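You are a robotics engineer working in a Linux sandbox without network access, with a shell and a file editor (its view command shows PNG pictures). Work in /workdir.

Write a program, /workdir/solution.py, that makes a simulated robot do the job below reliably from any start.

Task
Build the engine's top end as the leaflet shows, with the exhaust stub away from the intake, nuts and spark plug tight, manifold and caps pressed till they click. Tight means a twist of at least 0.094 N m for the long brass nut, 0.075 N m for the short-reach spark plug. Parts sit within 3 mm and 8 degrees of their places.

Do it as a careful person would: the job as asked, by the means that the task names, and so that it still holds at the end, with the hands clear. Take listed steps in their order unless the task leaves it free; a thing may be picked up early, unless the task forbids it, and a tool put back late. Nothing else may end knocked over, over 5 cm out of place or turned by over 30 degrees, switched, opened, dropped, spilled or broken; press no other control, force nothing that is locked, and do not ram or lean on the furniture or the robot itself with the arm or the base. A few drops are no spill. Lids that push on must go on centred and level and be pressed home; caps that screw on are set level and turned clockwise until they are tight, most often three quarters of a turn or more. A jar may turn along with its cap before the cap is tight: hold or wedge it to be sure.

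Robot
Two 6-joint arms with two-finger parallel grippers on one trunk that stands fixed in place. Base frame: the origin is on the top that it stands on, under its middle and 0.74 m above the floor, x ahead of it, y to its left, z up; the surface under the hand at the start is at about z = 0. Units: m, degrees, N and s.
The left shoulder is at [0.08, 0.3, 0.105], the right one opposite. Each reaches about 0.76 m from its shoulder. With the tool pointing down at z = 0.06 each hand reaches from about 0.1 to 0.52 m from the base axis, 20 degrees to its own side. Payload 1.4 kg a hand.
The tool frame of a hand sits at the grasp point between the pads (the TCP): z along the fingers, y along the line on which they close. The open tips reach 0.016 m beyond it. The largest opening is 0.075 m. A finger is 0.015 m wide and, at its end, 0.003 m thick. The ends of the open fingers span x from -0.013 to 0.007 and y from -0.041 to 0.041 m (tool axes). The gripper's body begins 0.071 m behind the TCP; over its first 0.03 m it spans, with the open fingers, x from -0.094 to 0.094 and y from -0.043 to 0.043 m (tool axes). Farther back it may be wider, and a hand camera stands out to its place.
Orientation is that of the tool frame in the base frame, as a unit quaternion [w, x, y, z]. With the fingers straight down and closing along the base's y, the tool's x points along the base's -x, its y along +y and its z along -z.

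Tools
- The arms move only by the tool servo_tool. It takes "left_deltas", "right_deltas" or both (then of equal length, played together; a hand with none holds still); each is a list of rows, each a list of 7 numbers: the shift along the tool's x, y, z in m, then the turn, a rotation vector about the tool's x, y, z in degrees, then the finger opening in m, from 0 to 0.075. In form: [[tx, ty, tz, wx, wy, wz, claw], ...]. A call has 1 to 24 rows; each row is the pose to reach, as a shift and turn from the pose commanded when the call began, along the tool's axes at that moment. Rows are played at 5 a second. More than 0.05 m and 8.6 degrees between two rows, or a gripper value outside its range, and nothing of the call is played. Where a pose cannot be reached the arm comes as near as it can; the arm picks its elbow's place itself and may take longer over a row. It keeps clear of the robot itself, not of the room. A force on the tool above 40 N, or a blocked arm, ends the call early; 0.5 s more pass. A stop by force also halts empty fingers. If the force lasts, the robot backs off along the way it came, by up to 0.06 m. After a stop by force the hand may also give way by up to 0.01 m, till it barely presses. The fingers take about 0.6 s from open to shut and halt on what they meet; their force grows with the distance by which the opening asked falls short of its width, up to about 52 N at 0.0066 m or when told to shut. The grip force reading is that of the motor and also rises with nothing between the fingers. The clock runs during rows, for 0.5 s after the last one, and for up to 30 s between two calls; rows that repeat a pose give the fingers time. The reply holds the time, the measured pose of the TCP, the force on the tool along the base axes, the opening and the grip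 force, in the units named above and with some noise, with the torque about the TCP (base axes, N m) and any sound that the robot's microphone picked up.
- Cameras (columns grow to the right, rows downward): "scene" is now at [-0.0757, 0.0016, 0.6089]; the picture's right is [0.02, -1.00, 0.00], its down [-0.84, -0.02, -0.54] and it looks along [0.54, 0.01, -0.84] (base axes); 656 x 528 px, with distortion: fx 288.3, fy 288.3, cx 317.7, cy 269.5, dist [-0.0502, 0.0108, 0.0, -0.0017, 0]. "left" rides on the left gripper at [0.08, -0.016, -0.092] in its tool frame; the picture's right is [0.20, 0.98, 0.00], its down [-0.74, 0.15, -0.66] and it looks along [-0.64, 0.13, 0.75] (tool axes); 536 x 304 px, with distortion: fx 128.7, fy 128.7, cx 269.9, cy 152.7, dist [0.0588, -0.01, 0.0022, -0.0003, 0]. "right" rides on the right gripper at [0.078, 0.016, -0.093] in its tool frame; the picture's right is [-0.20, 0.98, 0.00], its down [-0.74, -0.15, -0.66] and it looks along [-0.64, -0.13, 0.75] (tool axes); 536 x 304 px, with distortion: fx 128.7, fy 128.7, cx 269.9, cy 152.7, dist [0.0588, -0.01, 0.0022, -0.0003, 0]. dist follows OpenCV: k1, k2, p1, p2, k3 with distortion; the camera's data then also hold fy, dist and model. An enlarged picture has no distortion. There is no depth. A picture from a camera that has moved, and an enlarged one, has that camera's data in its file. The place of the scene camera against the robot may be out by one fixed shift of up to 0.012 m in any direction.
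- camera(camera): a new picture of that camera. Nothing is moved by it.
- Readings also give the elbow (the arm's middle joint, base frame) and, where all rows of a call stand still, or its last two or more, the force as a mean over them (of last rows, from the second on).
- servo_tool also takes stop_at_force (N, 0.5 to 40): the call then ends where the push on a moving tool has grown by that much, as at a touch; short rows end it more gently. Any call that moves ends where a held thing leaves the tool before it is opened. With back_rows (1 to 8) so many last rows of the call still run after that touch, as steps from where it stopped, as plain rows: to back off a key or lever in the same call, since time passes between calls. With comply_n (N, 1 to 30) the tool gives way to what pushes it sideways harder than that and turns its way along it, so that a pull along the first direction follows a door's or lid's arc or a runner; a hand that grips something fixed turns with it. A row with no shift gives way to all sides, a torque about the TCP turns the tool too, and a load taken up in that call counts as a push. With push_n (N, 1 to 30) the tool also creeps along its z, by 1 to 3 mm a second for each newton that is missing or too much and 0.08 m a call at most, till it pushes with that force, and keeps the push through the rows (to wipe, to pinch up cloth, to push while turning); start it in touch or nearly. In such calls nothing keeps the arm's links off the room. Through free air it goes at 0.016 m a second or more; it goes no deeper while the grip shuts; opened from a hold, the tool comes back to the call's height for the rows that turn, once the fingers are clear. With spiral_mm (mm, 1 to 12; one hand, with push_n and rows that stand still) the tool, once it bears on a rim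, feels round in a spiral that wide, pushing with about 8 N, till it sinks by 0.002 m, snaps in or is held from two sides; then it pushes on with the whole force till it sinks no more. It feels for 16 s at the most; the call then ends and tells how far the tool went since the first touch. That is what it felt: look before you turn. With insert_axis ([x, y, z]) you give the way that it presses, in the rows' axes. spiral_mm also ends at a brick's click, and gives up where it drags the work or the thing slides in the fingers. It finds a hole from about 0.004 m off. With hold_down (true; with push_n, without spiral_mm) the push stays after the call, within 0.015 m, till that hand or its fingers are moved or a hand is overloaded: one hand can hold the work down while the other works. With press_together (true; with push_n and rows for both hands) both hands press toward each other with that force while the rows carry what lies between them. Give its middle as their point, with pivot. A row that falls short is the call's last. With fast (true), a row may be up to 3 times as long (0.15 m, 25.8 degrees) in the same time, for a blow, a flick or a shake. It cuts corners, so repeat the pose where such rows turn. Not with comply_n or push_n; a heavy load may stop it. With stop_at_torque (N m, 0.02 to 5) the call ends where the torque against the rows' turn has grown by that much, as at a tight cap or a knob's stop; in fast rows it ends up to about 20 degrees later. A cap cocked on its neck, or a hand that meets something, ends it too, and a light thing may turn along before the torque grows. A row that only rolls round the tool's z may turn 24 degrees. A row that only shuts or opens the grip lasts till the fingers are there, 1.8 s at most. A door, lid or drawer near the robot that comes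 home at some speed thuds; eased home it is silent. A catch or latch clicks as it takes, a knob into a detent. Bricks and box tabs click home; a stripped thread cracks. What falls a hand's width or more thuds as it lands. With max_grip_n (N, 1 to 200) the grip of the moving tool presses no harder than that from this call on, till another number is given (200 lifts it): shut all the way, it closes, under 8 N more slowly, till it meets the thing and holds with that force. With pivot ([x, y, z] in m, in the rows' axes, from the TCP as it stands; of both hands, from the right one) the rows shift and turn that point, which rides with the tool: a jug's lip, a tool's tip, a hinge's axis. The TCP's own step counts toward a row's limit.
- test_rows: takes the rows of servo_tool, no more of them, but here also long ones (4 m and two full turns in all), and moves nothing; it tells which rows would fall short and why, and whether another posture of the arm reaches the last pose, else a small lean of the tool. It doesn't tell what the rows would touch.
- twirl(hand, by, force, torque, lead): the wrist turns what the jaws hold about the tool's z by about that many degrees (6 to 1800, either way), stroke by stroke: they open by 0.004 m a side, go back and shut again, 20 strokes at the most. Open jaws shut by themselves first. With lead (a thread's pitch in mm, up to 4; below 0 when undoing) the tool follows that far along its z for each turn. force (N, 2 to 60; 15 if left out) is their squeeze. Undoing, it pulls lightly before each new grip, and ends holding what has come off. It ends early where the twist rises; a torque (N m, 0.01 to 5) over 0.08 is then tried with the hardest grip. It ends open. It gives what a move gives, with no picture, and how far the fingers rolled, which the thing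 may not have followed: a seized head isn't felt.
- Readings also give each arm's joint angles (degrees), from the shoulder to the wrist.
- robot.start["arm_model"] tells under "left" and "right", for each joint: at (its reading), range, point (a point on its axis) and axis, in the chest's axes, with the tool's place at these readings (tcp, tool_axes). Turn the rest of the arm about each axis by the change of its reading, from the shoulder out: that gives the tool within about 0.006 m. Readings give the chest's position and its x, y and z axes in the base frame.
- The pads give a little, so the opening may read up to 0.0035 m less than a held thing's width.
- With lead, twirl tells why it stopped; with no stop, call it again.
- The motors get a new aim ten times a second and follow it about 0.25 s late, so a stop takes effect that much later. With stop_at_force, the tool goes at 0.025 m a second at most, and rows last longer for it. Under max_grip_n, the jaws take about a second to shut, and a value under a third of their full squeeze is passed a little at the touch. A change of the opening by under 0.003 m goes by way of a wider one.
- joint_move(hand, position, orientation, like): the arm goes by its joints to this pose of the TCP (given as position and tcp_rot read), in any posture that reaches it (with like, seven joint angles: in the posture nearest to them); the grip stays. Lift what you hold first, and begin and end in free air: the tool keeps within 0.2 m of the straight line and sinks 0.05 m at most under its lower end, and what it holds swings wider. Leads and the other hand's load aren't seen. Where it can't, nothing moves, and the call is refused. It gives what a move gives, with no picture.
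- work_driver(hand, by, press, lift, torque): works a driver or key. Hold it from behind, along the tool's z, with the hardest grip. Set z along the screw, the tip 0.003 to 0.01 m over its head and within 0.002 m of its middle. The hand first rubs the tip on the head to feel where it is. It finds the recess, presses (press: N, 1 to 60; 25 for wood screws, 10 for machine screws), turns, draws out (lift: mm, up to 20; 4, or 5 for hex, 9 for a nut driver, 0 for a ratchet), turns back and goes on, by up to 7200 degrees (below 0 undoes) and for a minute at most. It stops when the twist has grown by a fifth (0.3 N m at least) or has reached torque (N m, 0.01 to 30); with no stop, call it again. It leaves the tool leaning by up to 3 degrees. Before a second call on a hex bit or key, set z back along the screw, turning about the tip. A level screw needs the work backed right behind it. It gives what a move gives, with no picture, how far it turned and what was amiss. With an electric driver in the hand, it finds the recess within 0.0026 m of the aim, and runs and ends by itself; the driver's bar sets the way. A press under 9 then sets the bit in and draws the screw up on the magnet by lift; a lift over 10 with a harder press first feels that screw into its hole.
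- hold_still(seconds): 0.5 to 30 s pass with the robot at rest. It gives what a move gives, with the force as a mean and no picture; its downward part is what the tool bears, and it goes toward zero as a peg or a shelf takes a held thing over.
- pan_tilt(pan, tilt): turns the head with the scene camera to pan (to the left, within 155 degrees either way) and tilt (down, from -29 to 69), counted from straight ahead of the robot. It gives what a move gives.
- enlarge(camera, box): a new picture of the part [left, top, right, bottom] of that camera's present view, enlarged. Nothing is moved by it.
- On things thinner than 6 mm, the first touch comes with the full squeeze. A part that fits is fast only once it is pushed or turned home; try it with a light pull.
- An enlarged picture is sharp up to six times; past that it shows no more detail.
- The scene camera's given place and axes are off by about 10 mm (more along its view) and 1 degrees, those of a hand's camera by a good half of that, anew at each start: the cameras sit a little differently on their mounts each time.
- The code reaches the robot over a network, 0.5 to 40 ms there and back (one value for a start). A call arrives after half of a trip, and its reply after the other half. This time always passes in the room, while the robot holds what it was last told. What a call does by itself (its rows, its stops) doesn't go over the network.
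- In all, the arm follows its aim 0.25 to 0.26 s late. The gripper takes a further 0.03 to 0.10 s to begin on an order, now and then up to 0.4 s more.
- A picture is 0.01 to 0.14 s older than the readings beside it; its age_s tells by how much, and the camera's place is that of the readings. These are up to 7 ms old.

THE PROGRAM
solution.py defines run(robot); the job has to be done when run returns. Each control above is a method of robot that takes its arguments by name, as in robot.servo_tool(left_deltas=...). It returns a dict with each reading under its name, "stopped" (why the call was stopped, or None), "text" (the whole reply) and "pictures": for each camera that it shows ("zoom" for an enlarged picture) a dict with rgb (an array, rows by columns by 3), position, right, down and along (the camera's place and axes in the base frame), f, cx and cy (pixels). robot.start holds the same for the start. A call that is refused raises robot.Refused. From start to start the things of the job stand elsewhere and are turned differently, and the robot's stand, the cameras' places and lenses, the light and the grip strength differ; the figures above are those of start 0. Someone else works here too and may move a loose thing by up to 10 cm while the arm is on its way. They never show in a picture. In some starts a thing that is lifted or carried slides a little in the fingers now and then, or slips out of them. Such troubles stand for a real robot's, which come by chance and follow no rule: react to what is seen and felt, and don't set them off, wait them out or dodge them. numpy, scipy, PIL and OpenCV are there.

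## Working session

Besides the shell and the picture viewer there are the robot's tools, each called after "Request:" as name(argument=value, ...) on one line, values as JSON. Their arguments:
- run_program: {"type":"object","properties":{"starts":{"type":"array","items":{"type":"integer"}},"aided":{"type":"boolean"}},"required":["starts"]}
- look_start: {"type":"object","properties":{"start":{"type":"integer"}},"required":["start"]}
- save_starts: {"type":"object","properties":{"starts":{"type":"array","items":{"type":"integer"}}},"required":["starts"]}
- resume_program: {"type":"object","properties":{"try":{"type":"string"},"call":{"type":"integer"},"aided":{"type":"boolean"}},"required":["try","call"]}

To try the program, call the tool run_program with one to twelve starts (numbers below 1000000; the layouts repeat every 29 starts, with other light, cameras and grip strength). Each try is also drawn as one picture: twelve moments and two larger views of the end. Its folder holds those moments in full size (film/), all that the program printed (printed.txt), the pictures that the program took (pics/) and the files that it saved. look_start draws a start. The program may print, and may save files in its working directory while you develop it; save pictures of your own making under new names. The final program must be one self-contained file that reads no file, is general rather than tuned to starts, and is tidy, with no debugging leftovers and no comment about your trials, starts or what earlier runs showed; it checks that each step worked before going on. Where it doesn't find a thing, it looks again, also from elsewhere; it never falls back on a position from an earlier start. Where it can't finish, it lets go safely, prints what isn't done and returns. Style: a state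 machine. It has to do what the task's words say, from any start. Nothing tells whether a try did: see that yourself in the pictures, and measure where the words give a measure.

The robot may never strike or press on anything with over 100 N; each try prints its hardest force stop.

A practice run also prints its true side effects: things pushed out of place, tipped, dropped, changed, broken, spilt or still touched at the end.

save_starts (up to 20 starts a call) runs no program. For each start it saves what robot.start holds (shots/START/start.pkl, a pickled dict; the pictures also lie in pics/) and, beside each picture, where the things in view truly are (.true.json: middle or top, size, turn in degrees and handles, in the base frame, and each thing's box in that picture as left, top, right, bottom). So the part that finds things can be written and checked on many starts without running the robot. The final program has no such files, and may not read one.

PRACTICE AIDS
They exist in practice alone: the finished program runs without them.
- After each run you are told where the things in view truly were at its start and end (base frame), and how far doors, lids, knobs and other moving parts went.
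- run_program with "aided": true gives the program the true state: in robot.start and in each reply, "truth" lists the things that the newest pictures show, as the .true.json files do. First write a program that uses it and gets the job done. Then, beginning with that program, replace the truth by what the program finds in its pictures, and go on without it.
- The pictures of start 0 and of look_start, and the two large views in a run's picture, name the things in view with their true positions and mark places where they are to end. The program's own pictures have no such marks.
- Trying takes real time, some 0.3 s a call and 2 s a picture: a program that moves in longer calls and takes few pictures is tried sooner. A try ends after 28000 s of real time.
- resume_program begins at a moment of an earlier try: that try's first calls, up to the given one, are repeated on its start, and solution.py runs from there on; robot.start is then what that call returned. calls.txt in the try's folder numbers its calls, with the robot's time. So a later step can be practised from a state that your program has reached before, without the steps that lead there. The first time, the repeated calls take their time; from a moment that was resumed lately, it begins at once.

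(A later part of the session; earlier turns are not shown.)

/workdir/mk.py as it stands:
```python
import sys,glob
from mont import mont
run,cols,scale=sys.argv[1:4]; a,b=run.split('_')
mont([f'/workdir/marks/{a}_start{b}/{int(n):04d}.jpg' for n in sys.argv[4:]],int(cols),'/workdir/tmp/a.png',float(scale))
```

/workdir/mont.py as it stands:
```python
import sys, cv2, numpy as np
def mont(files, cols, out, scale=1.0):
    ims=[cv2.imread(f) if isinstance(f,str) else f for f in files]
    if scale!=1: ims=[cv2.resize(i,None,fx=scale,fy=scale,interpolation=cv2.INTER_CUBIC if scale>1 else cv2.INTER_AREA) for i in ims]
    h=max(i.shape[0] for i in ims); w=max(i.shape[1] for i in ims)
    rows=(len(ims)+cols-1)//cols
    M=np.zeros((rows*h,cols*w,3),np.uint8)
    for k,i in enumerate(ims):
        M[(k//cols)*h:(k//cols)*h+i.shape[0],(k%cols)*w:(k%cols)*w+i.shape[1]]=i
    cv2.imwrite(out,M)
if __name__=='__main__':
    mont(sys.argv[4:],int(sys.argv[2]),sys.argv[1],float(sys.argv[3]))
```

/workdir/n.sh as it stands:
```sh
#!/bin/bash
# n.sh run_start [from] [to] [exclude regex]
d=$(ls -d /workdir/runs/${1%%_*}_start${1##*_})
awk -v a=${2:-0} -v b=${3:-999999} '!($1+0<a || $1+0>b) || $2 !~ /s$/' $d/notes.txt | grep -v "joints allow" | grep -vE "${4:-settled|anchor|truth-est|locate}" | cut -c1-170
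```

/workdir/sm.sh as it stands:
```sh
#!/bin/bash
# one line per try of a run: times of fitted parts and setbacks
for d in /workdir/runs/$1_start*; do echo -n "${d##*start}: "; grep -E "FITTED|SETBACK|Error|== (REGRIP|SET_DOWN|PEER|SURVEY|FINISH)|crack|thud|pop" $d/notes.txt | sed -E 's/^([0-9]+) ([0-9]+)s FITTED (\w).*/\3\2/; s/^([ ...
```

Request:
run_program(starts=[30,31,33,34,41,45,46,38])

```text
start 30: the program ran to its end; ended at 1296 s after 757 calls; force stops 0; side effects: none; picture: runs/035_start30/film.png
truly, at the start (base frame, m): hollow dowel middle [0.097, -0.169, 0.01], turned -7.0 degrees; hollow dowel middle [0.155, -0.052, 0.01], turned 164.0 degrees; green base gasket middle [0.207, 0.28, 0.018], turned -90.0 degrees; finned cylinder middle [0.374, -0.008, 0.028], turned 57.0 degrees; copper head gasket middle [0.236, 0.379, 0.017], turned -98.0 degrees; cylinder head middle [0.388, 0.195, 0.012], turned 138.0 degrees; thick head washer middle [0.295, 0.407, 0.019], turned -90.0 degrees; thick head washer middle [0.295, 0.359, 0.019], turned -90.0 degrees; thick head washer middle [0.295, 0.311, 0.019], turned -90.0 degrees; thick head washer middle [0.264, 0.302, 0.011], turned -85.0 degrees; reed valve middle [0.4, -0.125, 0.018], turned -4.0 degrees; long brass nut middle [0.285, -0.358, 0.009], turned -129.0 degrees; long brass nut middle [0.074, -0.029, 0.009], turned -171.0 degrees; long brass nut middle [0.211, -0.177, 0.018], turned -31.0 degrees; long brass nut middle [0.28, -0.138, 0.018], turned 103.0 degrees; short-reach spark plug middle [0.223, -0.121, 0.043], turned 155.0 degrees
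truly, at the end (base frame, m): green base gasket middle [0.26, 0.106, 0.085], turned -90.0 degrees; finned cylinder middle [0.261, 0.113, 0.113], turned -90.0 degrees; copper head gasket middle [0.26, 0.105, 0.142], turned -90.0 degrees; cylinder head middle [0.259, 0.105, 0.154], turned 90.0 degrees; thick head washer middle [0.28, 0.079, 0.168], turned 133.0 degrees; thick head washer middle [0.24, 0.132, 0.168], turned 149.0 degrees; thick head washer middle [0.281, 0.131, 0.168], turned 150.0 degrees; long brass nut middle [0.28, 0.079, 0.178], turned -54.0 degrees; long brass nut middle [0.24, 0.079, 0.178], turned 63.0 degrees; long brass nut middle [0.24, 0.131, 0.178], turned 19.0 degrees; long brass nut middle [0.28, 0.131, 0.178], turned 154.0 degrees; short-reach spark plug middle [0.259, 0.105, 0.188], turned 156.0 degrees; orange suppressor cap middle [0.259, 0.105, 0.206], turned -58.0 degrees; intake manifold middle [0.26, 0.023, 0.091], turned -30.0 degrees; red dust cap middle [0.26, 0.023, 0.105], turned -7.0 degrees; grinding paste tin middle [0.62, -0.3, 0.025], turned -78.0 degrees

start 31: the program ran to its end; ended at 1529 s after 855 calls; force stops 0; side effects: none; picture: runs/035_start31/film.png
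truly, at the start (base frame, m): hollow dowel middle [0.363, 0.007, 0.01], turned 9.0 degrees; hollow dowel middle [0.408, 0.037, 0.01], turned -56.0 degrees; green base gasket middle [0.219, 0.285, 0.018], turned -96.0 degrees; finned cylinder middle [0.406, 0.289, 0.028], turned 43.0 degrees; copper head gasket middle [0.235, 0.387, 0.018], turned -94.0 degrees; cylinder head middle [0.397, 0.118, 0.012], turned 7.0 degrees; thick head washer middle [0.295, 0.407, 0.019], turned -90.0 degrees; thick head washer middle [0.295, 0.359, 0.019], turned -90.0 degrees; thick head washer middle [0.295, 0.311, 0.019], turned -90.0 degrees; thick head washer middle [0.283, 0.264, 0.014], turned -88.0 degrees; reed valve middle [0.098, 0.099, 0.018], turned 89.0 degrees; long brass nut middle [0.23, -0.194, 0.018], turned -145.0 degrees; long brass nut middle [0.118, -0.197, 0.009], turned -84.0 degrees; long brass nut middle [0.31, -0.146, 0.018], turned 55.0 degrees; long brass nut middle [0.185, -0.036, 0.009], turned 138.0 degrees; short-reach spark plug middle [0.206, -0.103, 0.043], turned 54.0 degrees
truly, at the end (base frame, m): hollow dowel middle [0.28, 0.079, 0.089], turned 53.0 degrees; hollow dowel middle [0.24, 0.131, 0.089], turned -38.0 degrees; green base gasket middle [0.26, 0.106, 0.085], turned -90.0 degrees; finned cylinder middle [0.261, 0.113, 0.113], turned -91.0 degrees; copper head gasket middle [0.26, 0.105, 0.142], turned 90.0 degrees; cylinder head middle [0.259, 0.105, 0.154], turned -90.0 degrees; thick head washer middle [0.28, 0.131, 0.168], turned 150.0 degrees; thick head washer middle [0.28, 0.079, 0.168], turned 124.0 degrees; thick head washer middle [0.24, 0.08, 0.168], turned 137.0 degrees; long brass nut middle [0.24, 0.131, 0.178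], turned -110.0 degrees; long brass nut middle [0.24, 0.079, 0.178], turned 25.0 degrees; long brass nut middle [0.28, 0.131, 0.178], turned 5.0 degrees; long brass nut middle [0.28, 0.079, 0.178], turned 149.0 degrees; short-reach spark plug middle [0.259, 0.105, 0.188], turned 101.0 degrees; orange suppressor cap middle [0.259, 0.105, 0.206], turned 169.0 degrees; intake manifold middle [0.26, 0.023, 0.091], turned 118.0 degrees

start 33: the program ran to its end; ended at 1807 s after 928 calls; force stops 0; side effects: none; picture: runs/035_start33/film.png
truly, at the start (base frame, m): hollow dowel middle [0.359, 0.063, 0.01], turned -73.0 degrees; green base gasket middle [0.207, 0.18, 0.018], turned -90.0 degrees; finned cylinder middle [-0.018, 0.126, 0.028], turned -169.0 degrees; copper head gasket middle [0.231, 0.287, 0.018], turned -94.0 degrees; cylinder head middle [0.368, 0.365, 0.012], turned 53.0 degrees; thick head washer middle [0.295, 0.307, 0.019], turned -90.0 degrees; thick head washer middle [0.295, 0.259, 0.019], turned -90.0 degrees; thick head washer middle [0.295, 0.211, 0.019], turned -90.0 degrees; thick head washer middle [0.281, 0.165, 0.011], turned -88.0 degrees; reed valve middle [0.034, -0.131, 0.011], turned -34.0 degrees; long brass nut middle [0.209, -0.169, 0.007], turned -175.0 degrees; long brass nut middle [0.386, -0.012, 0.009], turned 28.0 degrees; long brass nut middle [0.309, -0.151, 0.009], turned -49.0 degrees; long brass nut middle [0.194, -0.226, 0.018], turned -35.0 degrees; short-reach spark plug middle [0.13, 0.098, 0.034], turned 106.0 degrees; orange suppressor cap middle [0.386, -0.066, 0.022], turned 124.0 degrees
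truly, at the end (base frame, m): hollow dowel middle [0.28, -0.021, 0.089], turned -108.0 degrees; finned cylinder middle [0.261, 0.012, 0.113], turned -89.0 degrees; cylinder head middle [0.26, 0.005, 0.154], turned -91.0 degrees; thick head washer middle [0.28, 0.031, 0.168], turned 119.0 degrees; thick head washer middle [0.24, 0.031, 0.168], turned -48.0 degrees; thick head washer middle [0.24, -0.021, 0.168], turned -83.0 degrees; long brass nut middle [0.24, -0.021, 0.178], turned -151.0 degrees; long brass nut middle [0.24, 0.031, 0.178], turned 7.0 degrees; long brass nut middle [0.28, -0.021, 0.178], turned -61.0 degrees; long brass nut middle [0.28, 0.031, 0.178], turned 3.0 degrees; short-reach spark plug middle [0.26, 0.005, 0.188], turned 88.0 degrees; orange suppressor cap middle [0.26, 0.005, 0.206], turned 136.0 degrees; intake manifold middle [0.26, -0.077, 0.091], turned -134.0 degrees; red dust cap middle [0.26, -0.077, 0.105], turned 48.0 degrees; top end leaflet middle [0.566, 0.059, 0.133], turned -91.0 degrees; gasket set carton middle [0.625, 0.42, 0.055], turned -94.0 degrees

start 34: the program ran to its end; ended at 1529 s after 865 calls; force stops 0; side effects: none; picture: runs/035_start34/film.png
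truly, at the start (base frame, m): hollow dowel middle [0.064, -0.069, 0.01], turned 32.0 degrees; hollow dowel middle [0.41, 0.155, 0.01], turned 163.0 degrees; green base gasket middle [0.257, 0.28, 0.018], turned -90.0 degrees; finned cylinder middle [0.429, 0.274, 0.028], turned -180.0 degrees; copper head gasket middle [0.258, 0.39, 0.018], turned -90.0 degrees; cylinder head middle [0.419, 0.474, 0.012], turned -84.0 degrees; thick head washer middle [0.333, 0.415, 0.011], turned -88.0 degrees; thick head washer middle [0.31, 0.352, 0.011], turned -89.0 degrees; thick head washer middle [0.329, 0.294, 0.011], turned -94.0 degrees; thick head washer middle [0.331, 0.25, 0.011], turned -90.0 degrees; reed valve middle [0.482, 0.004, 0.018], turned -22.0 degrees; long brass nut middle [0.426, 0.077, 0.009], turned 52.0 degrees; long brass nut middle [0.229, -0.366, 0.009], turned 86.0 degrees; long brass nut middle [0.199, 0.04, 0.009], turned 40.0 degrees; long brass nut middle [0.092, -0.141, 0.009], turned -131.0 degrees; short-reach spark plug middle [0.257, -0.125, 0.043], turned 58.0 degrees
truly, at the end (base frame, m): hollow dowel middle [0.29, 0.131, 0.089], turned -136.0 degrees; green base gasket middle [0.31, 0.106, 0.085], turned -90.0 degrees; finned cylinder middle [0.311, 0.112, 0.113], turned -90.0 degrees; copper head gasket middle [0.31, 0.105, 0.142], turned 90.0 degrees; cylinder head middle [0.31, 0.105, 0.154], turned 90.0 degrees; thick head washer middle [0.29, 0.079, 0.168], turned -143.0 degrees; thick head washer middle [0.33, 0.079, 0.168], turned -162.0 degrees; thick head washer middle [0.29, 0.132, 0.168], turned -90.0 degrees; thick head washer middle [0.33, 0.131, 0.168], turned -150.0 degrees; reed valve middle [0.31, 0.023,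 0.078], turned -90.0 degrees; long brass nut middle [0.29, 0.131, 0.178], turned 82.0 degrees; long brass nut middle [0.29, 0.079, 0.178], turned -178.0 degrees; long brass nut middle [0.33, 0.079, 0.178], turned 25.0 degrees; long brass nut middle [0.33, 0.131, 0.178], turned -86.0 degrees; short-reach spark plug middle [0.31, 0.105, 0.188], turned 105.0 degrees; orange suppressor cap middle [0.31, 0.105, 0.206], turned -124.0 degrees

start 41: the program ran to its end; ended at 781 s after 438 calls; force stops 0; side effects: none; picture: runs/035_start41/film.png
truly, at the start (base frame, m): hollow dowel middle [0.244, -0.181, 0.019], turned 146.0 degrees; hollow dowel middle [0.409, -0.199, 0.004], turned -96.0 degrees; green base gasket middle [0.26, 0.236, 0.018], turned -89.0 degrees; finned cylinder middle [0.458, 0.22, 0.028], turned -72.0 degrees; copper head gasket middle [0.274, 0.333, 0.018], turned -94.0 degrees; cylinder head middle [0.269, 0.484, 0.012], turned -102.0 degrees; thick head washer middle [0.346, 0.362, 0.019], turned -91.0 degrees; thick head washer middle [0.345, 0.309, 0.019], turned -90.0 degrees; thick head washer middle [0.316, 0.251, 0.011], turned -86.0 degrees; thick head washer middle [0.345, 0.213, 0.019], turned -90.0 degrees; reed valve middle [0.071, -0.096, 0.018], turned 14.0 degrees; long brass nut middle [0.501, -0.014, 0.009], turned 133.0 degrees; long brass nut middle [0.421, -0.026, 0.009], turned -72.0 degrees; long brass nut middle [0.399, 0.07, 0.009], turned -72.0 degrees; long brass nut middle [0.13, 0.01, 0.009], turned -114.0 degrees; short-reach spark plug middle [0.335, -0.26, 0.043], turned 43.0 degrees
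truly, at the end (base frame, m): hollow dowel middle [0.29, 0.081, 0.089], turned 142.0 degrees; green base gasket middle [0.309, 0.056, 0.092], turned -90.0 degrees; finned cylinder middle [0.458, 0.22, 0.028], turned -72.0 degrees; copper head gasket middle [0.273, 0.332, 0.018], turned -93.0 degrees; cylinder head middle [0.269, 0.484, 0.012], turned -102.0 degrees; thick head washer middle [0.346, 0.362, 0.019], turned -91.0 degrees; thick head washer middle [0.345, 0.309, 0.019], turned -90.0 degrees; thick head washer middle [0.316, 0.251, 0.011], turned -86.0 degrees; thick head washer middle [0.345, 0.213, 0.019], turned -90.0 degrees; reed valve middle [0.071, -0.096, 0.018], turned 14.0 degrees; long brass nut middle [0.501, -0.014, 0.009], turned 133.0 degrees; long brass nut middle [0.421, -0.026, 0.009], turned -72.0 degrees; long brass nut middle [0.399, 0.07, 0.009], turned -72.0 degrees; long brass nut middle [0.13, 0.01, 0.009], turned -114.0 degrees; short-reach spark plug middle [0.335, -0.26, 0.043], turned 43.0 degrees; orange suppressor cap middle [0.245, -0.287, 0.031], turned 165.0 degrees
kages/numpy/_core/_methods.py", line 47, in _amin
    return umr_minimum(a, axis, None, out, keepdims, initial, where)
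ValueError: zero-size array to reduction operation minimum which has no identity

start 45: the program ran to its end; ended at 1832 s after 936 calls; force stops 0; side effects: none; picture: runs/035_start45/film.png
truly, at the start (base frame, m): hollow dowel middle [0.125, -0.436, 0.01], turned 116.0 degrees; hollow dowel middle [0.475, -0.11, 0.01], turned 11.0 degrees; green base gasket middle [0.266, 0.141, 0.018], turned -88.0 degrees; finned cylinder middle [0.457, -0.015, 0.028], turned 109.0 degrees; copper head gasket middle [0.258, 0.24, 0.018], turned -90.0 degrees; cylinder head middle [0.435, 0.124, 0.012], turned -149.0 degrees; thick head washer middle [0.345, 0.257, 0.019], turned -90.0 degrees; thick head washer middle [0.332, 0.195, 0.011], turned -94.0 degrees; thick head washer middle [0.345, 0.161, 0.019], turned -90.0 degrees; thick head washer middle [0.345, 0.113, 0.019], turned -90.0 degrees; reed valve middle [0.113, -0.175, 0.018], turned -137.0 degrees; long brass nut middle [0.38, -0.177, 0.007], turned -151.0 degrees; long brass nut middle [0.187, -0.055, 0.009], turned -160.0 degrees; long brass nut middle [0.19, -0.111, 0.009], turned 20.0 degrees; long brass nut middle [0.264, -0.271, 0.018], turned -133.0 degrees; short-reach spark plug middle [0.303, 0.058, 0.012], turned 119.0 degrees
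truly, at the end (base frame, m): green base gasket middle [0.31, -0.044, 0.085], turned -90.0 degrees; finned cylinder middle [0.311, -0.038, 0.113], turned -90.0 degrees; copper head gasket middle [0.31, -0.044, 0.142], turned -90.0 degrees; cylinder head middle [0.31, -0.045, 0.154], turned 89.0 degrees; thick head washer middle [0.331, -0.019, 0.168], turned -46.0 degrees; thick head washer middle [0.29, -0.071, 0.168], turned -128.0 degrees; thick head washer middle [0.33, -0.071, 0.168], turned -58.0 degrees; thick head washer middle [0.291, -0.019, 0.168], turned -63.0 degrees; long brass nut middle [0.29, -0.071, 0.178], turned -37.0 degrees; long brass nut middle [0.33, -0.071, 0.178], turned -178.0 degrees; long brass nut middle [0.29, -0.019, 0.178], turned -5.0 degrees; long brass nut middle [0.33, -0.019, 0.178], turned -69.0 degrees; short-reach spark plug middle [0.31, -0.045, 0.188], turned 76.0 degrees; orange suppressor cap middle [0.31, -0.045, 0.206], turned -93.0 degrees; intake manifold middle [0.31, -0.127, 0.091], turned -34.0 degrees; red dust cap middle [0.31, -0.127, 0.106], turned 50.0 degrees

start 46: the program ran to its end; ended at 1508 s after 845 calls; force stops 0; side effects: none; picture: runs/035_start46/film.png
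truly, at the start (base frame, m): hollow dowel middle [0.317, -0.264, 0.019], turned -15.0 degrees; hollow dowel middle [0.453, -0.249, 0.01], turned -53.0 degrees; green base gasket middle [0.266, 0.234, 0.018], turned -92.0 degrees; finned cylinder middle [0.02, 0.122, 0.028], turned -40.0 degrees; copper head gasket middle [0.266, 0.333, 0.018], turned -96.0 degrees; cylinder head middle [0.412, 0.474, 0.012], turned 71.0 degrees; thick head washer middle [0.345, 0.357, 0.019], turned -90.0 degrees; thick head washer middle [0.345, 0.309, 0.019], turned -90.0 degrees; thick head washer middle [0.329, 0.249, 0.011], turned -94.0 degrees; thick head washer middle [0.331, 0.198, 0.011], turned -89.0 degrees; reed valve middle [0.342, -0.194, 0.027], turned -51.0 degrees; long brass nut middle [0.227, -0.099, 0.009], turned 0.0 degrees; long brass nut middle [0.365, -0.107, 0.009], turned 48.0 degrees; long brass nut middle [0.391, -0.053, 0.007], turned -97.0 degrees; long brass nut middle [0.255, -0.175, 0.018], turned -56.0 degrees; short-reach spark plug middle [0.489, -0.324, 0.034], turned -11.0 degrees
truly, at the end (base frame, m): finned cylinder middle [0.31, 0.063, 0.113], turned -89.0 degrees; copper head gasket middle [0.31, 0.055, 0.142], turned 90.0 degrees; cylinder head middle [0.31, 0.055, 0.154], turned -90.0 degrees; thick head washer middle [0.29, 0.029, 0.168], turned 136.0 degrees; thick head washer middle [0.33, 0.028, 0.168], turned 124.0 degrees; thick head washer middle [0.29, 0.081, 0.168], turned -99.0 degrees; thick head washer middle [0.33, 0.082, 0.168], turned -98.0 degrees; long brass nut middle [0.33, 0.029, 0.178], turned 22.0 degrees; long brass nut middle [0.29, 0.081, 0.178], turned -38.0 degrees; long brass nut middle [0.29,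 0.029, 0.178], turned 136.0 degrees; long brass nut middle [0.33, 0.081, 0.178], turned -16.0 degrees; short-reach spark plug middle [0.31, 0.055, 0.188], turned 74.0 degrees; orange suppressor cap middle [0.31, 0.055, 0.206], turned -117.0 degrees; intake manifold middle [0.31, -0.027, 0.091], turned -121.0 degrees; red dust cap middle [0.31, -0.027, 0.105], turned -174.0 degrees; top end leaflet middle [0.582, 0.141, 0.133], turned -94.0 degrees

start 38: the program ran to its end; ended at 1543 s after 737 calls; force stops 0; side effects: none; picture: runs/035_start38/film.png
truly, at the start (base frame, m): hollow dowel middle [0.357, -0.296, 0.019], turned 29.0 degrees; hollow dowel middle [0.4, 0.063, 0.01], turned -35.0 degrees; green base gasket middle [0.261, 0.232, 0.018], turned -88.0 degrees; finned cylinder middle [0.442, 0.199, 0.028], turned 68.0 degrees; copper head gasket middle [0.281, 0.329, 0.018], turned -95.0 degrees; cylinder head middle [0.509, 0.342, 0.012], turned -12.0 degrees; thick head washer middle [0.345, 0.354, 0.019], turned -91.0 degrees; thick head washer middle [0.345, 0.309, 0.019], turned -90.0 degrees; thick head washer middle [0.345, 0.267, 0.019], turned -92.0 degrees; thick head washer middle [0.333, 0.235, 0.014], turned -88.0 degrees; reed valve middle [0.364, -0.224, 0.027], turned -161.0 degrees; long brass nut middle [0.114, -0.238, 0.009], turned -138.0 degrees; long brass nut middle [0.496, -0.235, 0.009], turned 6.0 degrees; long brass nut middle [0.49, -0.346, 0.009], turned -37.0 degrees; long brass nut middle [0.123, -0.057, 0.009], turned -11.0 degrees; short-reach spark plug middle [0.054, -0.207, 0.048], turned 14.0 degrees
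truly, at the end (base frame, m): hollow dowel middle [0.33, 0.029, 0.089], turned -55.0 degrees; green base gasket middle [0.311, 0.056, 0.085], turned -90.0 degrees; finned cylinder middle [0.31, 0.062, 0.113], turned -90.0 degrees; copper head gasket middle [0.31, 0.056, 0.142], turned 90.0 degrees; cylinder head middle [0.31, 0.055, 0.154], turned -90.0 degrees; thick head washer middle [0.33, 0.03, 0.168], turned 119.0 degrees; thick head washer middle [0.33, 0.082, 0.168], turned -44.0 degrees; thick head washer middle [0.29, 0.082, 0.168], turned -46.0 degrees; thick head washer middle [0.29, 0.029, 0.168], turned 157.0 degrees; reed valve middle [0.364, -0.224, 0.027], turned -161.0 degrees; long brass nut middle [0.29, 0.029, 0.178], turned -36.0 degrees; long brass nut middle [0.33, 0.081, 0.178], turned 69.0 degrees; long brass nut middle [0.29, 0.081, 0.178], turned 9.0 degrees; long brass nut middle [0.33, 0.029, 0.178], turned 31.0 degrees; short-reach spark plug middle [0.061, -0.215, 0.048], turned 2.0 degrees; orange suppressor cap middle [0.24, -0.202, 0.031], turned -171.0 degrees
Not done (the part is nowhere to be seen): spark plug, suppressor cap, reed valve, manifold, red cap
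```

```bash
cd /workdir && ./sm.sh 035 | cut -c1-700; tail -32 runs/035_start41/notes.txt | cut -c1-170
```

```text
30: d96 d139 b180 <153 SET_DOWN> c242 h283 h322 w370 w409 w454 w481 n624 n762 n894 n1028 s1143 s1190 r1224 m1255 r1288 <755 FINISH> wall 2548 cpu 163
31: d266 d312 b350 c383 h416 <268 SET_DOWN> h480 w536 w589 [366 part isn't where it was seen] <366 SURVEY> w652 w686 n819 n962 n1102 <608 SET_DOWN> n1260 s1366 s1409 r1448 m1490 r1521 <853 FINISH> wall 2913 cpu 246
33: d272 <155 SET_DOWN> d474 b514 c551 h586 h617 w676 w732 [386 stopped in row 3 (left hand): the ] <388 SURVEY> w869 [452 part isn't where it was seen] <452 SURVEY> w961 n1101 n1241 n1388 <710 REGRIP> n1559 s1664 s1699 r1731 m1766 r1800 <926 FINISH> wall 3409 cpu 568
34: d193 d235 b265 [217 stopped in row 3 (left hand): the ] <218 SURVEY> <242 SET_DOWN> c350 h382 h417 w475 w574 w660 w740 n864 n988 n1124 n1268 s1380 s1420 r1454 m1485 r1521 <863 FINISH> wall 2991 cpu 353
38: d186 d275 b311 c356 h389 h432 w500 w556 w626 [366 fingers missed the part] w716 n850 n991 n1143 [579 a pose is out of reach] [585 a pose is out of reach] [596 a pose is out of reach] <597 SET_DOWN> n1333 [667 what the fingers hold doesn't come] [678 what the fingers hold doesn't come] [683 part isn't where it was seen] <683 SURVEY> <736 FINISH> wall 3210 cpu 465
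41: d168 <123 SET_DOWN> [135 part isn't where it was seen] <135 SURVEY> [202 part isn't where it was seen] <202 SURVEY> d574 [362 part isn't on the engine] <362 SURVEY> ValueError: zero-size array to reduction operation minimum which has n wall 1442 cpu 259
45: d241 [124 part isn't where it was seen] <124 SURVEY> d457 b502 <261 SET_DOWN> c581 h619 h648 w703 w755 w794 w854 n982 n1104 n1236 <648 REGRIP> n1382 <750 SET_DOWN> s1682 s1718 r1758 m1792 r1825 <934 FINISH> wall 3390 cpu 491
46: d214 d258 b301 c341 h370 h402 w461 w543 w598 w645 n786 n922 n1061 <594 SET_DOWN> <628 REGRIP> n1246 s1351 s1390 r1417 m1461 r1500 <843 FINISH> wall 2887 cpu 279
431 759s == SEARCH base gasket
434 781s anchor 0.79 376 [0.60 -0.96 0.07 -0.17 -0.10 -0.06] surprise 4.04
435 781s anchor 0.75 245 [0.25 -0.10 -0.18 -0.01 0.02 -0.03] surprise 1.22
436 781s anchor 0.65 393 [0.29 -0.06 0.10 0.01 0.03 -0.04] surprise 1.19
437 781s anchor 0.67 253 [0.04 -0.05 0.01 0.00 0.01 0.00] surprise 0.46
438 781s anchor 0.76 256 [0.08 0.00 -0.09 -0.01 0.01 0.02] surprise 0.86
438 781s looked 5 2186
438 781s Traceback (most recent call last):
  File "solution.py", line 2823, in run
    b.work(State.WAKE)
    ~~~~~~^^^^^^^^^^^^
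  File "solution.py", line 2426, in work
    state = getattr(self, state.value)()
  File "solution.py", line 2482, in search
    discover(world, views, kind, open_ground(world))
    ~~~~~~~~^^^^^^^^^^^^^^^^^^^^^^^^^^^^^^^^^^^^^^^^
  File "solution.py", line 1222, in discover
    seen, kept = seen + sightings(world, views, kind, tilts, allowed, 12 + 12 * wanted), []
                        ~~~~~~~~~^^^^^^^^^^^^^^^^^^^^^^^^^^^^^^^^^^^^^^^^^^^^^^^^^^^^^^
  File "solution.py", line 1208, in sightings
    parts.append(at_rest(world, view, kind, T, *((8, 0.55) if kind.radius > 20 else (4, 0.25))))
                 ~~~~~~~^^^^^^^^^^^^^^^^^^^^^^^^^^^^^^^^^^^^^^^^^^^^^^^^^^^^^^^^^^^^^^^^^^^^^^^
  File "solution.py", line 1190, in at_rest
    score -= 0.035 * min(max(unrest(world.solids(), kind, T) - 1.2, 0), 4)
                             ~~~~~~^^^^^^^^^^^^^^^^^^^^^^^^^
  File "solution.py", line 1047, in unrest
    lacks += [lowest[0, 2] - floor, beside(solids[solids[:, 7] > floor + 1.5], points).min()]
                                    ~~~~~~~~~~~~~~~~~~~~~~~~~~~~~~~~~~~~~~~~~~~~~~~~~~~~~~^^
    return umr_minimum(a, axis, None, out, keepdims, initial, where)
ValueError: zero-size array to reduction operation minimum which has no identity
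```

```bash
cd /workdir && ./n.sh 035_41 300 378 "anchor|looked|SEARCH|settled|placing|RECOVER" | cut -c1-150 | uniq -f2; python3 mk.py 035_41 3 0.42 354 355 356
```

```text
303 555s inspect 0.56 [0.00 0.47 0.61] [-1.77 0.00 -0.64 0.24 -0.40 -0.41]
303 555s == ALIGN dowel
306 558s == ENTER dowel
307 559s peck [-0.31 0.33 93.8 0.13 -0.14 -0.02] sunk 4.70
310 561s tug 5.21 [-0.27 0.09 91.4 0.19 -0.02 0.09]
310 561s == SLIDE dowel
311 562s lower 0 [-0.29 -0.56 80.2 0.18 -0.01 0.08]
312 563s lower 0 [-0.11 -0.95 67.1 0.25 -0.05 0.07]
313 564s lower 0 [0.17 -0.81 56.1 0.52 -0.14 0.07]
314 566s lower 0 [-0.19 -0.87 44.2 0.25 0.05 0.05]
315 567s lower 0 [-0.63 -0.74 34.2 0.24 0.05 0.04]
316 568s lower 0 [-0.67 -0.39 23.7 0.06 -0.11 -0.08]
317 568s lower 0 [-0.55 -0.06 12.6 0.34 -0.20 -0.06]
318 570s lower 0 [-0.18 -0.42 0.47 0.14 -0.19 -0.19]
318 570s == RELEASE dowel
318 570s released [-0.18 -0.42 0.47 0.14 -0.19 -0.19]
320 574s == CHECK dowel
323 574s check dowel 0.49 [0.57 0.44 0.41] [-0.76 0.27 -0.30 0.77 0.63 -0.06] home 0.49
323 574s FITTED dowel
323 574s == CHOOSE base gasket
323 574s plan 4.07 left 35 spare 14 shallow 0 slide 0 lift 0.8 bite 4.0 tips 12.0 True [-50.4 180.9 18.3] None
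323 574s == APPROACH base gasket
326 584s refind base gasket 0.78 [0.25 0.27 0.55] z 18.02 tilt 0.47 unrest 1.29
326 584s plan 3.44 left 35 spare 14 shallow 0 slide 0 lift 0.5 bite 4.3 tips 11.7 True [-50.1 181.2 18.8] None
326 584s == TAKE base gasket
331 590s closed 57.30 [-1.22 1.82 -0.87 0.24 0.36 0.02]
333 592s == OFFER base gasket
340 598s inspect 0.71 [0.73 0.21 0.72] [-0.03 0.19 2.04 1.02 -0.16 0.70]
340 598s == ALIGN base gasket
343 602s == ENTER base gasket
344 603s peck [-0.29 1.17 84.9 0.07 0.13 0.02] sunk 9.14
344 603s == SLIDE base gasket
345 604s lower 0 [-0.14 -0.20 71.5 -0.06 -0.07 0.07]
346 605s lower 0 [-0.42 -0.25 58.4 -0.09 -0.14 0.07]
347 606s lower 0 [-0.98 -1.55 45.6 -0.13 -0.15 -0.02]
348 607s lower 0 [0.15 -1.91 32.7 -0.13 -0.14 -0.02]
349 608s lower 0 [-1.17 -1.42 19.7 -0.13 -0.20 -0.09]
350 610s lower 0 [0.41 -3.04 15.2 -0.79 -0.59 -0.10]
351 610s lower 0 [0.35 -3.03 15.1 -0.79 -0.58 -0.10]
352 616s lower 2 [1.21 1.84 6.64 0.47 0.32 0.21]
352 616s == RELEASE base gasket
352 616s released [1.21 1.84 6.64 0.47 0.32 0.21]
354 619s == CHECK base gasket
357 619s check base gasket 0.42 [0.47 0.38 0.40] [-0.35 -0.09 0.02 0.41 0.18 0.10] home 0.42
362 626s check base gasket 0.42 [0.46 0.33 0.46] [0.12 -0.08 -0.02 0.42 -0.90 0.34] home 0.42
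362 626s SETBACK the part isn't on the engine
362 626s == SURVEY base gasket
  File "solution.py", line 2823, in run
    b.work(State.WAKE)
  File "solution.py", line 2426, in work
    state = getattr(self, state.value)()
  File "solution.py", line 2482, in search
    discover(world, views, kind, open_ground(world))
    ~~~~~~~~^^^^^^^^^^^^^^^^^^^^^^^^^^^^^^^^^^^^^^^^
  File "solution.py", line 1222, in discover
    seen, kept = seen + sightings(world, views, kind, tilts, allowed, 12 + 12 * wanted), []
                        ~~~~~~~~~^^^^^^^^^^^^^^^^^^^^^^^^^^^^^^^^^^^^^^^^^^^^^^^^^^^^^^
  File "solution.py", line 1208, in sightings
    parts.append(at_rest(world, view, kind, T, *((8, 0.55) if kind.radius > 20 else (4, 0.25))))
                 ~~~~~~~^^^^^^^^^^^^^^^^^^^^^^^^^^^^^^^^^^^^^^^^^^^^^^^^^^^^^^^^^^^^^^^^^^^^^^^
  File "solution.py", line 1190, in at_rest
    score -= 0.035 * min(max(unrest(world.solids(), kind, T) - 1.2, 0), 4)
                             ~~~~~~^^^^^^^^^^^^^^^^^^^^^^^^^
  File "solution.py", line 1047, in unrest
    lacks += [lowest[0, 2] - floor, beside(solids[solids[:, 7] > floor + 1.5], points).min()]
                                    ~~~~~~~~~~~~~~~~~~~~~~~~~~~~~~~~~~~~~~~~~~~~~~~~~~~~~~^^
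    return umr_minimum(a, axis, None, out, keepdims, initial, where)
ValueError: zero-size array to reduction operation minimum which has no identity
[ WARN:0@0.041] global loadsave.cpp:275 findDecoder imread_('/workdir/marks/035_start41/0354.jpg'): can't open/read file: check file path/integrity
Traceback (most recent call last):
  File "/workdir/mk.py", line 4, in <module>
    mont([f'/workdir/marks/{a}_start{b}/{int(n):04d}.jpg' for n in sys.argv[4:]],int(cols),'/workdir/tmp/a.png',float(scale))
    ~~~~^^^^^^^^^^^^^^^^^^^^^^^^^^^^^^^^^^^^^^^^^^^^^^^^^^^^^^^^^^^^^^^^^^^^^^^^^^^^^^^^^^^^^^^^^^^^^^^^^^^^^^^^^^^^^^^^^^^^^
  File "/workdir/mont.py", line 4, in mont
    if scale!=1: ims=[cv2.resize(i,None,fx=scale,fy=scale,interpolation=cv2.INTER_CUBIC if scale>1 else cv2.INTER_AREA) for i in ims]
                      ~~~~~~~~~~^^^^^^^^^^^^^^^^^^^^^^^^^^^^^^^^^^^^^^^^^^^^^^^^^^^^^^^^^^^^^^^^^^^^^^^^^^^^^^^^^^^^^^^
cv2.error: OpenCV(4.12.0) /io/opencv/modules/imgproc/src/resize.cpp:4208: error: (-215:Assertion failed) !ssize.empty() in function 'resize'
```

View /workdir/tmp/a.png

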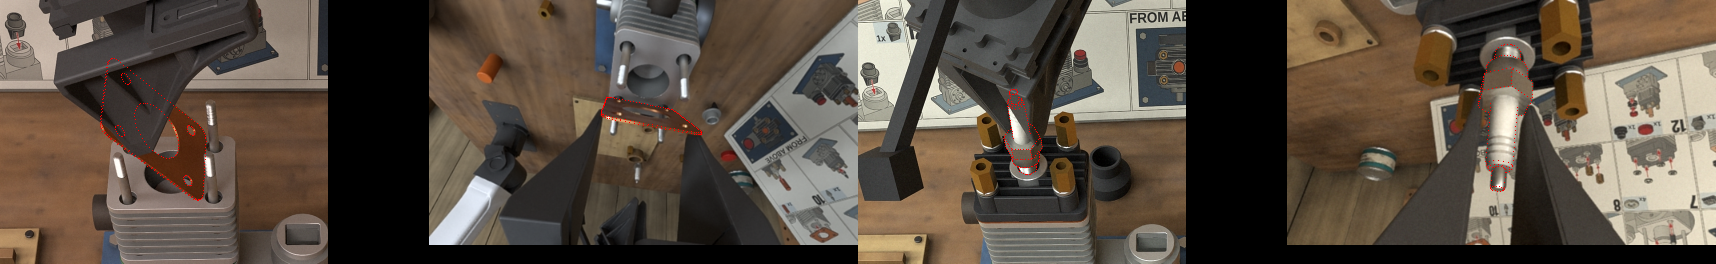

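```bash
cd /workdir && python3 mk.py 035_41 3 0.42 360 361 362
```

```text
(no output)
```

View /workdir/tmp/a.png

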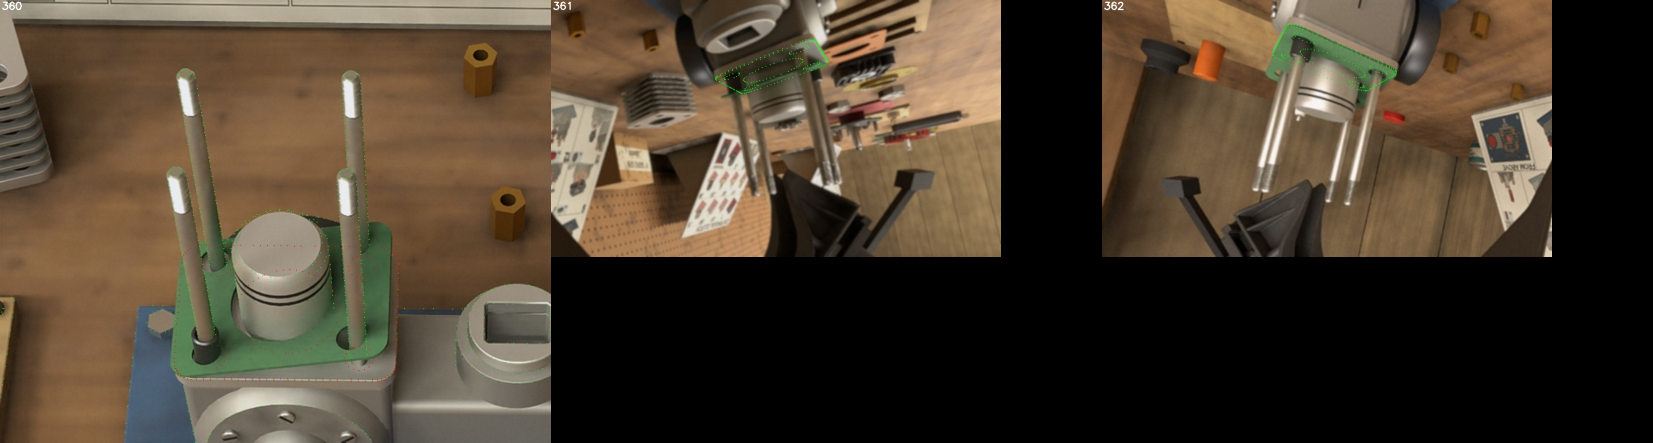

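```bash
cd /workdir && X="anchor|looked|SEARCH|settled|placing|RECOVER|==|stub"; ./n.sh 035_41 114 140 "$X" | cut -c1-130; ./n.sh 035_41 140 300 "$X" | grep -vE "found dowel 0.43" | cut -c1-130 | tail -9; echo; ./n.sh 035_34 208 236 "$X" | cut -c1-130; echo; ./n.sh 035_33 376 404 "$X" | cut -c1-130; echo; ./n.sh 035_38 572 598 "$X" | cut -c1-200; grep -h -A1 "OFFER base" runs/03*/notes.txt runs/024*/notes.txt | grep placing | awk '{print $6}' | sort | uniq -c
```

```text
115 200s refind dowel 0.45 [-2.06 0.38 0.58] z -2.21 tilt 85.36 unrest 1.92
115 200s plan 10.44 right -85 spare 14 shallow 0 slide 0 lift 2.4 bite 3.3 tips 36.7 True [98.8 -254.5 3.32] 90.00
121 227s closed 7.80 [-0.31 1.28 0.98 0.21 -0.17 0.03]
131 242s plan 5.14 right -65 spare 14 shallow 0 slide 0 lift 3.3 bite 3.2 tips 26.0 True [-119.4 -58.3 4.90] None
133 245s refind dowel 0.38 [-0.58 0.14 -1.96] z -2.66 tilt 84.83 unrest 2.34
135 247s refind dowel 0.35 [-0.47 -0.17 -0.65] z -1.31 tilt 85.13 unrest 1.00
135 247s SETBACK the part isn't where it was seen
  File "solution.py", line 2823, in run
    b.work(State.WAKE)
    ~~~~~~^^^^^^^^^^^^
  File "solution.py", line 2426, in work
    state = getattr(self, state.value)()
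  File "solution.py", line 2482, in search
    discover(world, views, kind, open_ground(world))
    ~~~~~~~~^^^^^^^^^^^^^^^^^^^^^^^^^^^^^^^^^^^^^^^^
  File "solution.py", line 1222, in discover
    seen, kept = seen + sightings(world, views, kind, tilts, allowed, 12 + 12 * wanted), []
                        ~~~~~~~~~^^^^^^^^^^^^^^^^^^^^^^^^^^^^^^^^^^^^^^^^^^^^^^^^^^^^^^
  File "solution.py", line 1208, in sightings
    parts.append(at_rest(world, view, kind, T, *((8, 0.55) if kind.radius > 20 else (4, 0.25))))
                 ~~~~~~~^^^^^^^^^^^^^^^^^^^^^^^^^^^^^^^^^^^^^^^^^^^^^^^^^^^^^^^^^^^^^^^^^^^^^^^
  File "solution.py", line 1190, in at_rest
    score -= 0.035 * min(max(unrest(world.solids(), kind, T) - 1.2, 0), 4)
                             ~~~~~~^^^^^^^^^^^^^^^^^^^^^^^^^
  File "solution.py", line 1047, in unrest
    lacks += [lowest[0, 2] - floor, beside(solids[solids[:, 7] > floor + 1.5], points).min()]
                                    ~~~~~~~~~~~~~~~~~~~~~~~~~~~~~~~~~~~~~~~~~~~~~~~~~~~~~~^^
    return umr_minimum(a, axis, None, out, keepdims, initial, where)
ValueError: zero-size array to reduction operation minimum which has no identity

    score -= 0.035 * min(max(unrest(world.solids(), kind, T) - 1.2, 0), 4)
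                             ~~~~~~^^^^^^^^^^^^^^^^^^^^^^^^^
  File "solution.py", line 1047, in unrest
    lacks += [lowest[0, 2] - floor, beside(solids[solids[:, 7] > floor + 1.5], points).min()]
                                    ~~~~~~~~~~~~~~~~~~~~~~~~~~~~~~~~~~~~~~~~~~~~~~~~~~~~~~^^
    return umr_minimum(a, axis, None, out, keepdims, initial, where)
ValueError: zero-size array to reduction operation minimum which has no identity


208 265s check base gasket 0.63 [0.70 0.56 0.66] [0.37 0.54 0.25 0.39 -0.95 0.40] home 0.62
208 265s FITTED base gasket
208 265s plan 6.16 left 0 spare 14 shallow 0 slide 0 lift -36.0 bite 11.8 tips 40.0 False [111.6 169.8 28.1] 0.00
210 271s refind cylinder 0.88 [-0.93 0.14 0.21] z 0.16 tilt 0.23 unrest 0.24
210 271s plan 5.66 left 0 spare 14 shallow 0 slide 0 lift -36.1 bite 11.8 tips 40.0 False [110.7 170.0 28.3] 0.00
214 276s closed 57.80 [0.46 0.05 -0.99 -0.29 -0.16 0.05]
216 279s !! {'stopped': 'stopped in row 3 (left hand): the held thing left the tool; the commanded pose is now the measured one'}
217 280s SETBACK stopped in row 3 (left hand): the held thing left the tool; the commanded pose is now the measured one
232 286s found cylinder 0.89 [114.6 171.7 28.0] 0.13 0.22
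232 286s plan 7.91 left -15 spare 14 shallow 0 slide 0 lift -35.9 bite 10.8 tips 40.0 False [114.6 171.7 28.0] 0.00
234 294s refind cylinder 0.87 [-0.27 -0.66 -0.04] z -0.07 tilt 0.06 unrest 0.07
234 294s plan 7.42 left -15 spare 14 shallow 0 slide 0 lift -36.0 bite 10.8 tips 40.0 False [114.3 171.0 28.0] 0.00

376 765s plan 5.38 left -20 spare 14 shallow 0 slide 1 lift 2.1 bite 1.0 tips 6.9 True [11.2 166.2 10.4] None
378 784s refind washer 0.45 [0.36 0.02 0.21] z 9.10 tilt 0.21 unrest 0.12
378 784s plan 4.45 left -20 spare 14 shallow 0 slide 1 lift 1.9 bite 1.1 tips 10.3 True [11.6 166.2 10.6] None
384 792s closed 12.50 [-0.24 -0.06 0.26 0.06 -0.14 -0.31]
385 793s !! {'stopped': 'stopped in row 3 (left hand): the held thing left the tool; the commanded pose is now the measured one'}
386 794s SETBACK stopped in row 3 (left hand): the held thing left the tool; the commanded pose is now the measured one
402 802s found washer 0.68 [17.3 179.2 10.5] -2.36 0.04
402 802s found washer 0.59 [35.1 302.8 18.5] -1.04 0.01
402 802s plan 4.42 left -20 spare 14 shallow 0 slide 1 lift -6.0 bite 2.5 tips 4.8 False [35.1 302.8 18.5] None
404 820s refind washer 0.64 [-0.22 -0.29 0.24] z 17.22 tilt 0.10 unrest 0.24
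404 820s plan 3.90 left -20 spare 14 shallow 0 slide 0 lift -6.2 bite 1.8 tips 5.0 False [34.8 302.5 18.7] None

575 1143s check nut 0.74 [0.76 0.71 0.79] [-0.16 0.16 0.47 0.61 -0.05 -21.0] home 0.74
575 1143s FITTED nut
575 1143s plan 32.73 right 15 spare 14 shallow 0 slide -1 lift -5.9 bite 3.1 tips 29.2 False [-195.8 -293.3 8.99] 0.00
577 1151s refind nut 0.65 [-0.72 -0.86 1.27] z 1.04 tilt 1.79 unrest 1.23
577 1151s plan 29.14 right 15 spare 14 shallow 0 slide -1 lift -6.6 bite 3.1 tips 27.4 False [-196.5 -294.1 10.3] 0.00
578 1153s !! {'right hand out of reach, approached as far as the arm can': "row 1 (row 1: the arm would meet the robot's body; short by 0.006 m and 3.0 degrees)"}
579 1154s SETBACK a pose is out of reach
581 1159s plan 34.17 right 15 spare 14 shallow 0 slide -1 lift -6.6 bite 3.1 tips 24.8 False [-196.5 -294.1 10.3] 0.00
583 1165s refind nut 0.70 [0.04 0.64 0.83] z 2.06 tilt 0.23 unrest 2.09
583 1165s plan 45.94 right 15 spare 14 shallow 0 slide -1 lift -8.0 bite 3.1 tips 26.2 False [-196.5 -293.5 11.1] 0.00
584 1170s !! {'right hand out of reach, approached as far as the arm can': "row 1 (row 1: the arm would meet the robot's body; short by 0.005 m and 2.0 degrees)"}
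585 1170s SETBACK a pose is out of reach
586 1172s plan 53.72 right 15 spare 14 shallow 0 slide -1 lift -8.0 bite 3.1 tips 26.2 False [-196.5 -293.5 11.1] 0.00
589 1179s refind nut 0.64 [0.11 -0.50 -0.19] z 1.76 tilt 1.09 unrest 1.88
589 1179s plan 46.72 right 15 spare 14 shallow 0 slide -1 lift -7.4 bite 3.1 tips 25.6 False [-196.4 -294.0 10.9] 0.00
593 1186s closed 11.90 [0.56 0.51 0.71 0.11 -0.30 -0.01]
595 1188s !! {'right hand out of reach, approached as far as the arm can': "row 1 (row 1: the arm would meet the robot's body; short by 0.009 m and 0.0 degrees)"}
596 1189s SETBACK a pose is out of reach
      2 0.00
     19 11
      2 19
      4 23
      6 27
     17 7
```

```bash
cd /workdir && sed -i '/Traceback/,$d' runs/035_start41/notes.txt; for r in runs/03[0-5]_* runs/024_*; do awk -v R=$(basename $r) '/== CHOOSE base/{f=1} f&&/ plan /{p=$5" "$6} f&&/ placing /{pl=$4" "$6} f&&/ lower [1-9]/{s++} f&&/released/{gsub(/[\[\]]/,""); rel=rel" "$6} f&&/check base/{c=c" "$6} /FITTED base/{f=0} END{print R,p,"|",pl,"| feels",s+0,"| rel",rel,"| chk",c}' $r/notes.txt; done | sed 's/_start/_/' | awk '$6>11 || $9>0' | cut -c1-90; X="anchor|looked|SEARCH|settled|placing|RECOVER|==|stub"; ./n.sh 035_41 140 300 "$X" | grep -vE "found dowel 0.43" | cut -c1-130 | tail -16; python3 mk.py 035_41 3 0.4 115 133 135
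```

```text
030_1 left 20 | 1.94 7 | feels 1 | rel  4.19 | chk  0.62
030_11 left -40 | 5.84 23 | feels 1 | rel  16.6 | chk  0.59 0.56 0.56 0.56 0.56 0.56 0.54
030_16 left -40 | 1.49 11 | feels 1 | rel  12.3 | chk  0.69
030_18 left -40 | 1.42 11 | feels 1 | rel  9.61 | chk  0.68
030_19 left 35 | 2.35 7 | feels 1 | rel  6.37 | chk  0.65
030_4 left -40 | 5.81 23 | feels 1 | rel  18.0 | chk  0.62
031_11  |  | feels 0 | rel  | chk 
031_16  |  | feels 0 | rel  | chk 
031_17  |  | feels 0 | rel  | chk 
031_18  |  | feels 0 | rel  | chk 
031_19  |  | feels 0 | rel  | chk 
032_21 left -45 | 1.79 11 | feels 1 | rel  6.14 | chk  0.70
032_23  |  | feels 0 | rel  | chk 
032_24 left 25 | 0.90 7 | feels 1 | rel  6.22 | chk  0.57
032_25 left -20 | 5.06 27 | feels 0 | rel  28.3 | chk  0.69
032_27 left -40 | 1.45 7 | feels 1 | rel  1.35 | chk  0.68
033_28 left -15 | 5.00 19 | feels 0 | rel  16.7 | chk  0.71
033_32 left 25 | 0.83 7 | feels 2 | rel  8.14 | chk  0.67
033_50 right -45 | 5.48 11 | feels 1 | rel  7.58 | chk  0.76
033_52 left 25 | 0.88 7 | feels 1 | rel  8.53 | chk  0.67
033_54 left -20 | 5.12 27 | feels 0 | rel  28.1 | chk  0.69
033_55 left -45 | 2.30 11 | feels 1 | rel  7.98 | chk  0.66
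033_56 left -40 | 1.42 7 | feels 1 | rel  6.17 | chk  0.67
034_29 left -40 | 1.47 11 | feels 1 | rel  8.55 | chk  0.69
034_37 left -40 | 1.34 11 | feels 1 | rel  7.27 | chk  0.71
034_40 left -45 | 1.92 11 | feels 1 | rel  10.3 | chk  0.65
034_42 left -45 | 1.81 11 | feels 1 | rel  7.59 | chk  0.67
034_47 left -40 | 1.48 11 | feels 1 | rel  7.81 | chk  0.72
034_61 left 25 | 0.88 7 | feels 1 | rel  3.80 | chk  0.66
034_83 left -20 | 5.04 27 | feels 0 | rel  30.0 | chk  0.69
035_30 left 25 | 0.92 7 | feels 1 | rel  7.71 | chk  0.68
035_31 left 25 | 1.20 11 | feels 1 | rel  10.9 | chk  0.63
035_33 left -45 | 2.86 11 | feels 1 | rel  10.9 | chk  0.71
035_38 left -20 | 4.59 19 | feels 0 | rel  19.4 | chk  0.69
035_41 left 35 | 1.63 7 | feels 1 | rel  6.64 | chk  0.42 0.42
035_45 left -40 | 1.49 11 | feels 1 | rel  8.33 | chk  0.68
024_11 left -40 | 5.68 19 | feels 0 | rel  20.1 | chk  0.69
024_14 left -40 | 5.64 19 | feels 1 | rel  20.3 15.1 | chk  0.65 0.67
024_15 left -40 | 1.35 11 | feels 1 | rel  8.40 | chk  0.71
024_2 left 25 | 0.84 11 | feels 1 | rel  7.43 | chk  0.66
024_5 left 15 | 5.32 27 | feels 0 | rel  25.5 | chk  0.68
024_6 left -40 | 1.38 11 | feels 2 | rel  5.60 | chk  0.71
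150 257s found dowel 0.52 [-18.0 -113.4 12.8] 88.98 91.74
152 266s refind dowel 0.26 [0.54 1.07 -0.36] z 7.42 tilt 91.24 unrest 2.59
197 366s plan 5.33 right 45 spare 14 shallow 0 slide 1 lift 1.4 bite 4.0 tips 9.2 False [-18.0 -113.4 12.8] None
200 375s refind dowel 0.22 [-1.08 -2.57 -1.73] z 5.08 tilt 97.67 unrest 2.60
202 378s refind dowel 0.29 [9.38 -4.63 -3.44] z -0.16 tilt 0.07 unrest 5.37
202 378s SETBACK the part isn't where it was seen
285 515s found dowel 0.60 [-116.7 -57.8 3.55] 120.08 89.46
285 515s plan 8.72 right -65 spare 14 shallow 0 slide 1 lift 4.8 bite 2.1 tips 40.0 True [-116.7 -57.8 3.55] None
288 534s refind dowel 0.45 [-0.25 0.26 0.05] z -1.69 tilt 93.09 unrest 1.49
288 534s plan 6.60 right -60 spare 14 shallow 0 slide 1 lift 4.4 bite 2.5 tips 40.0 True [-116.9 -57.5 3.60] None
293 543s closed 7.80 [1.69 -0.53 0.19 0.07 -0.11 -0.06]
```

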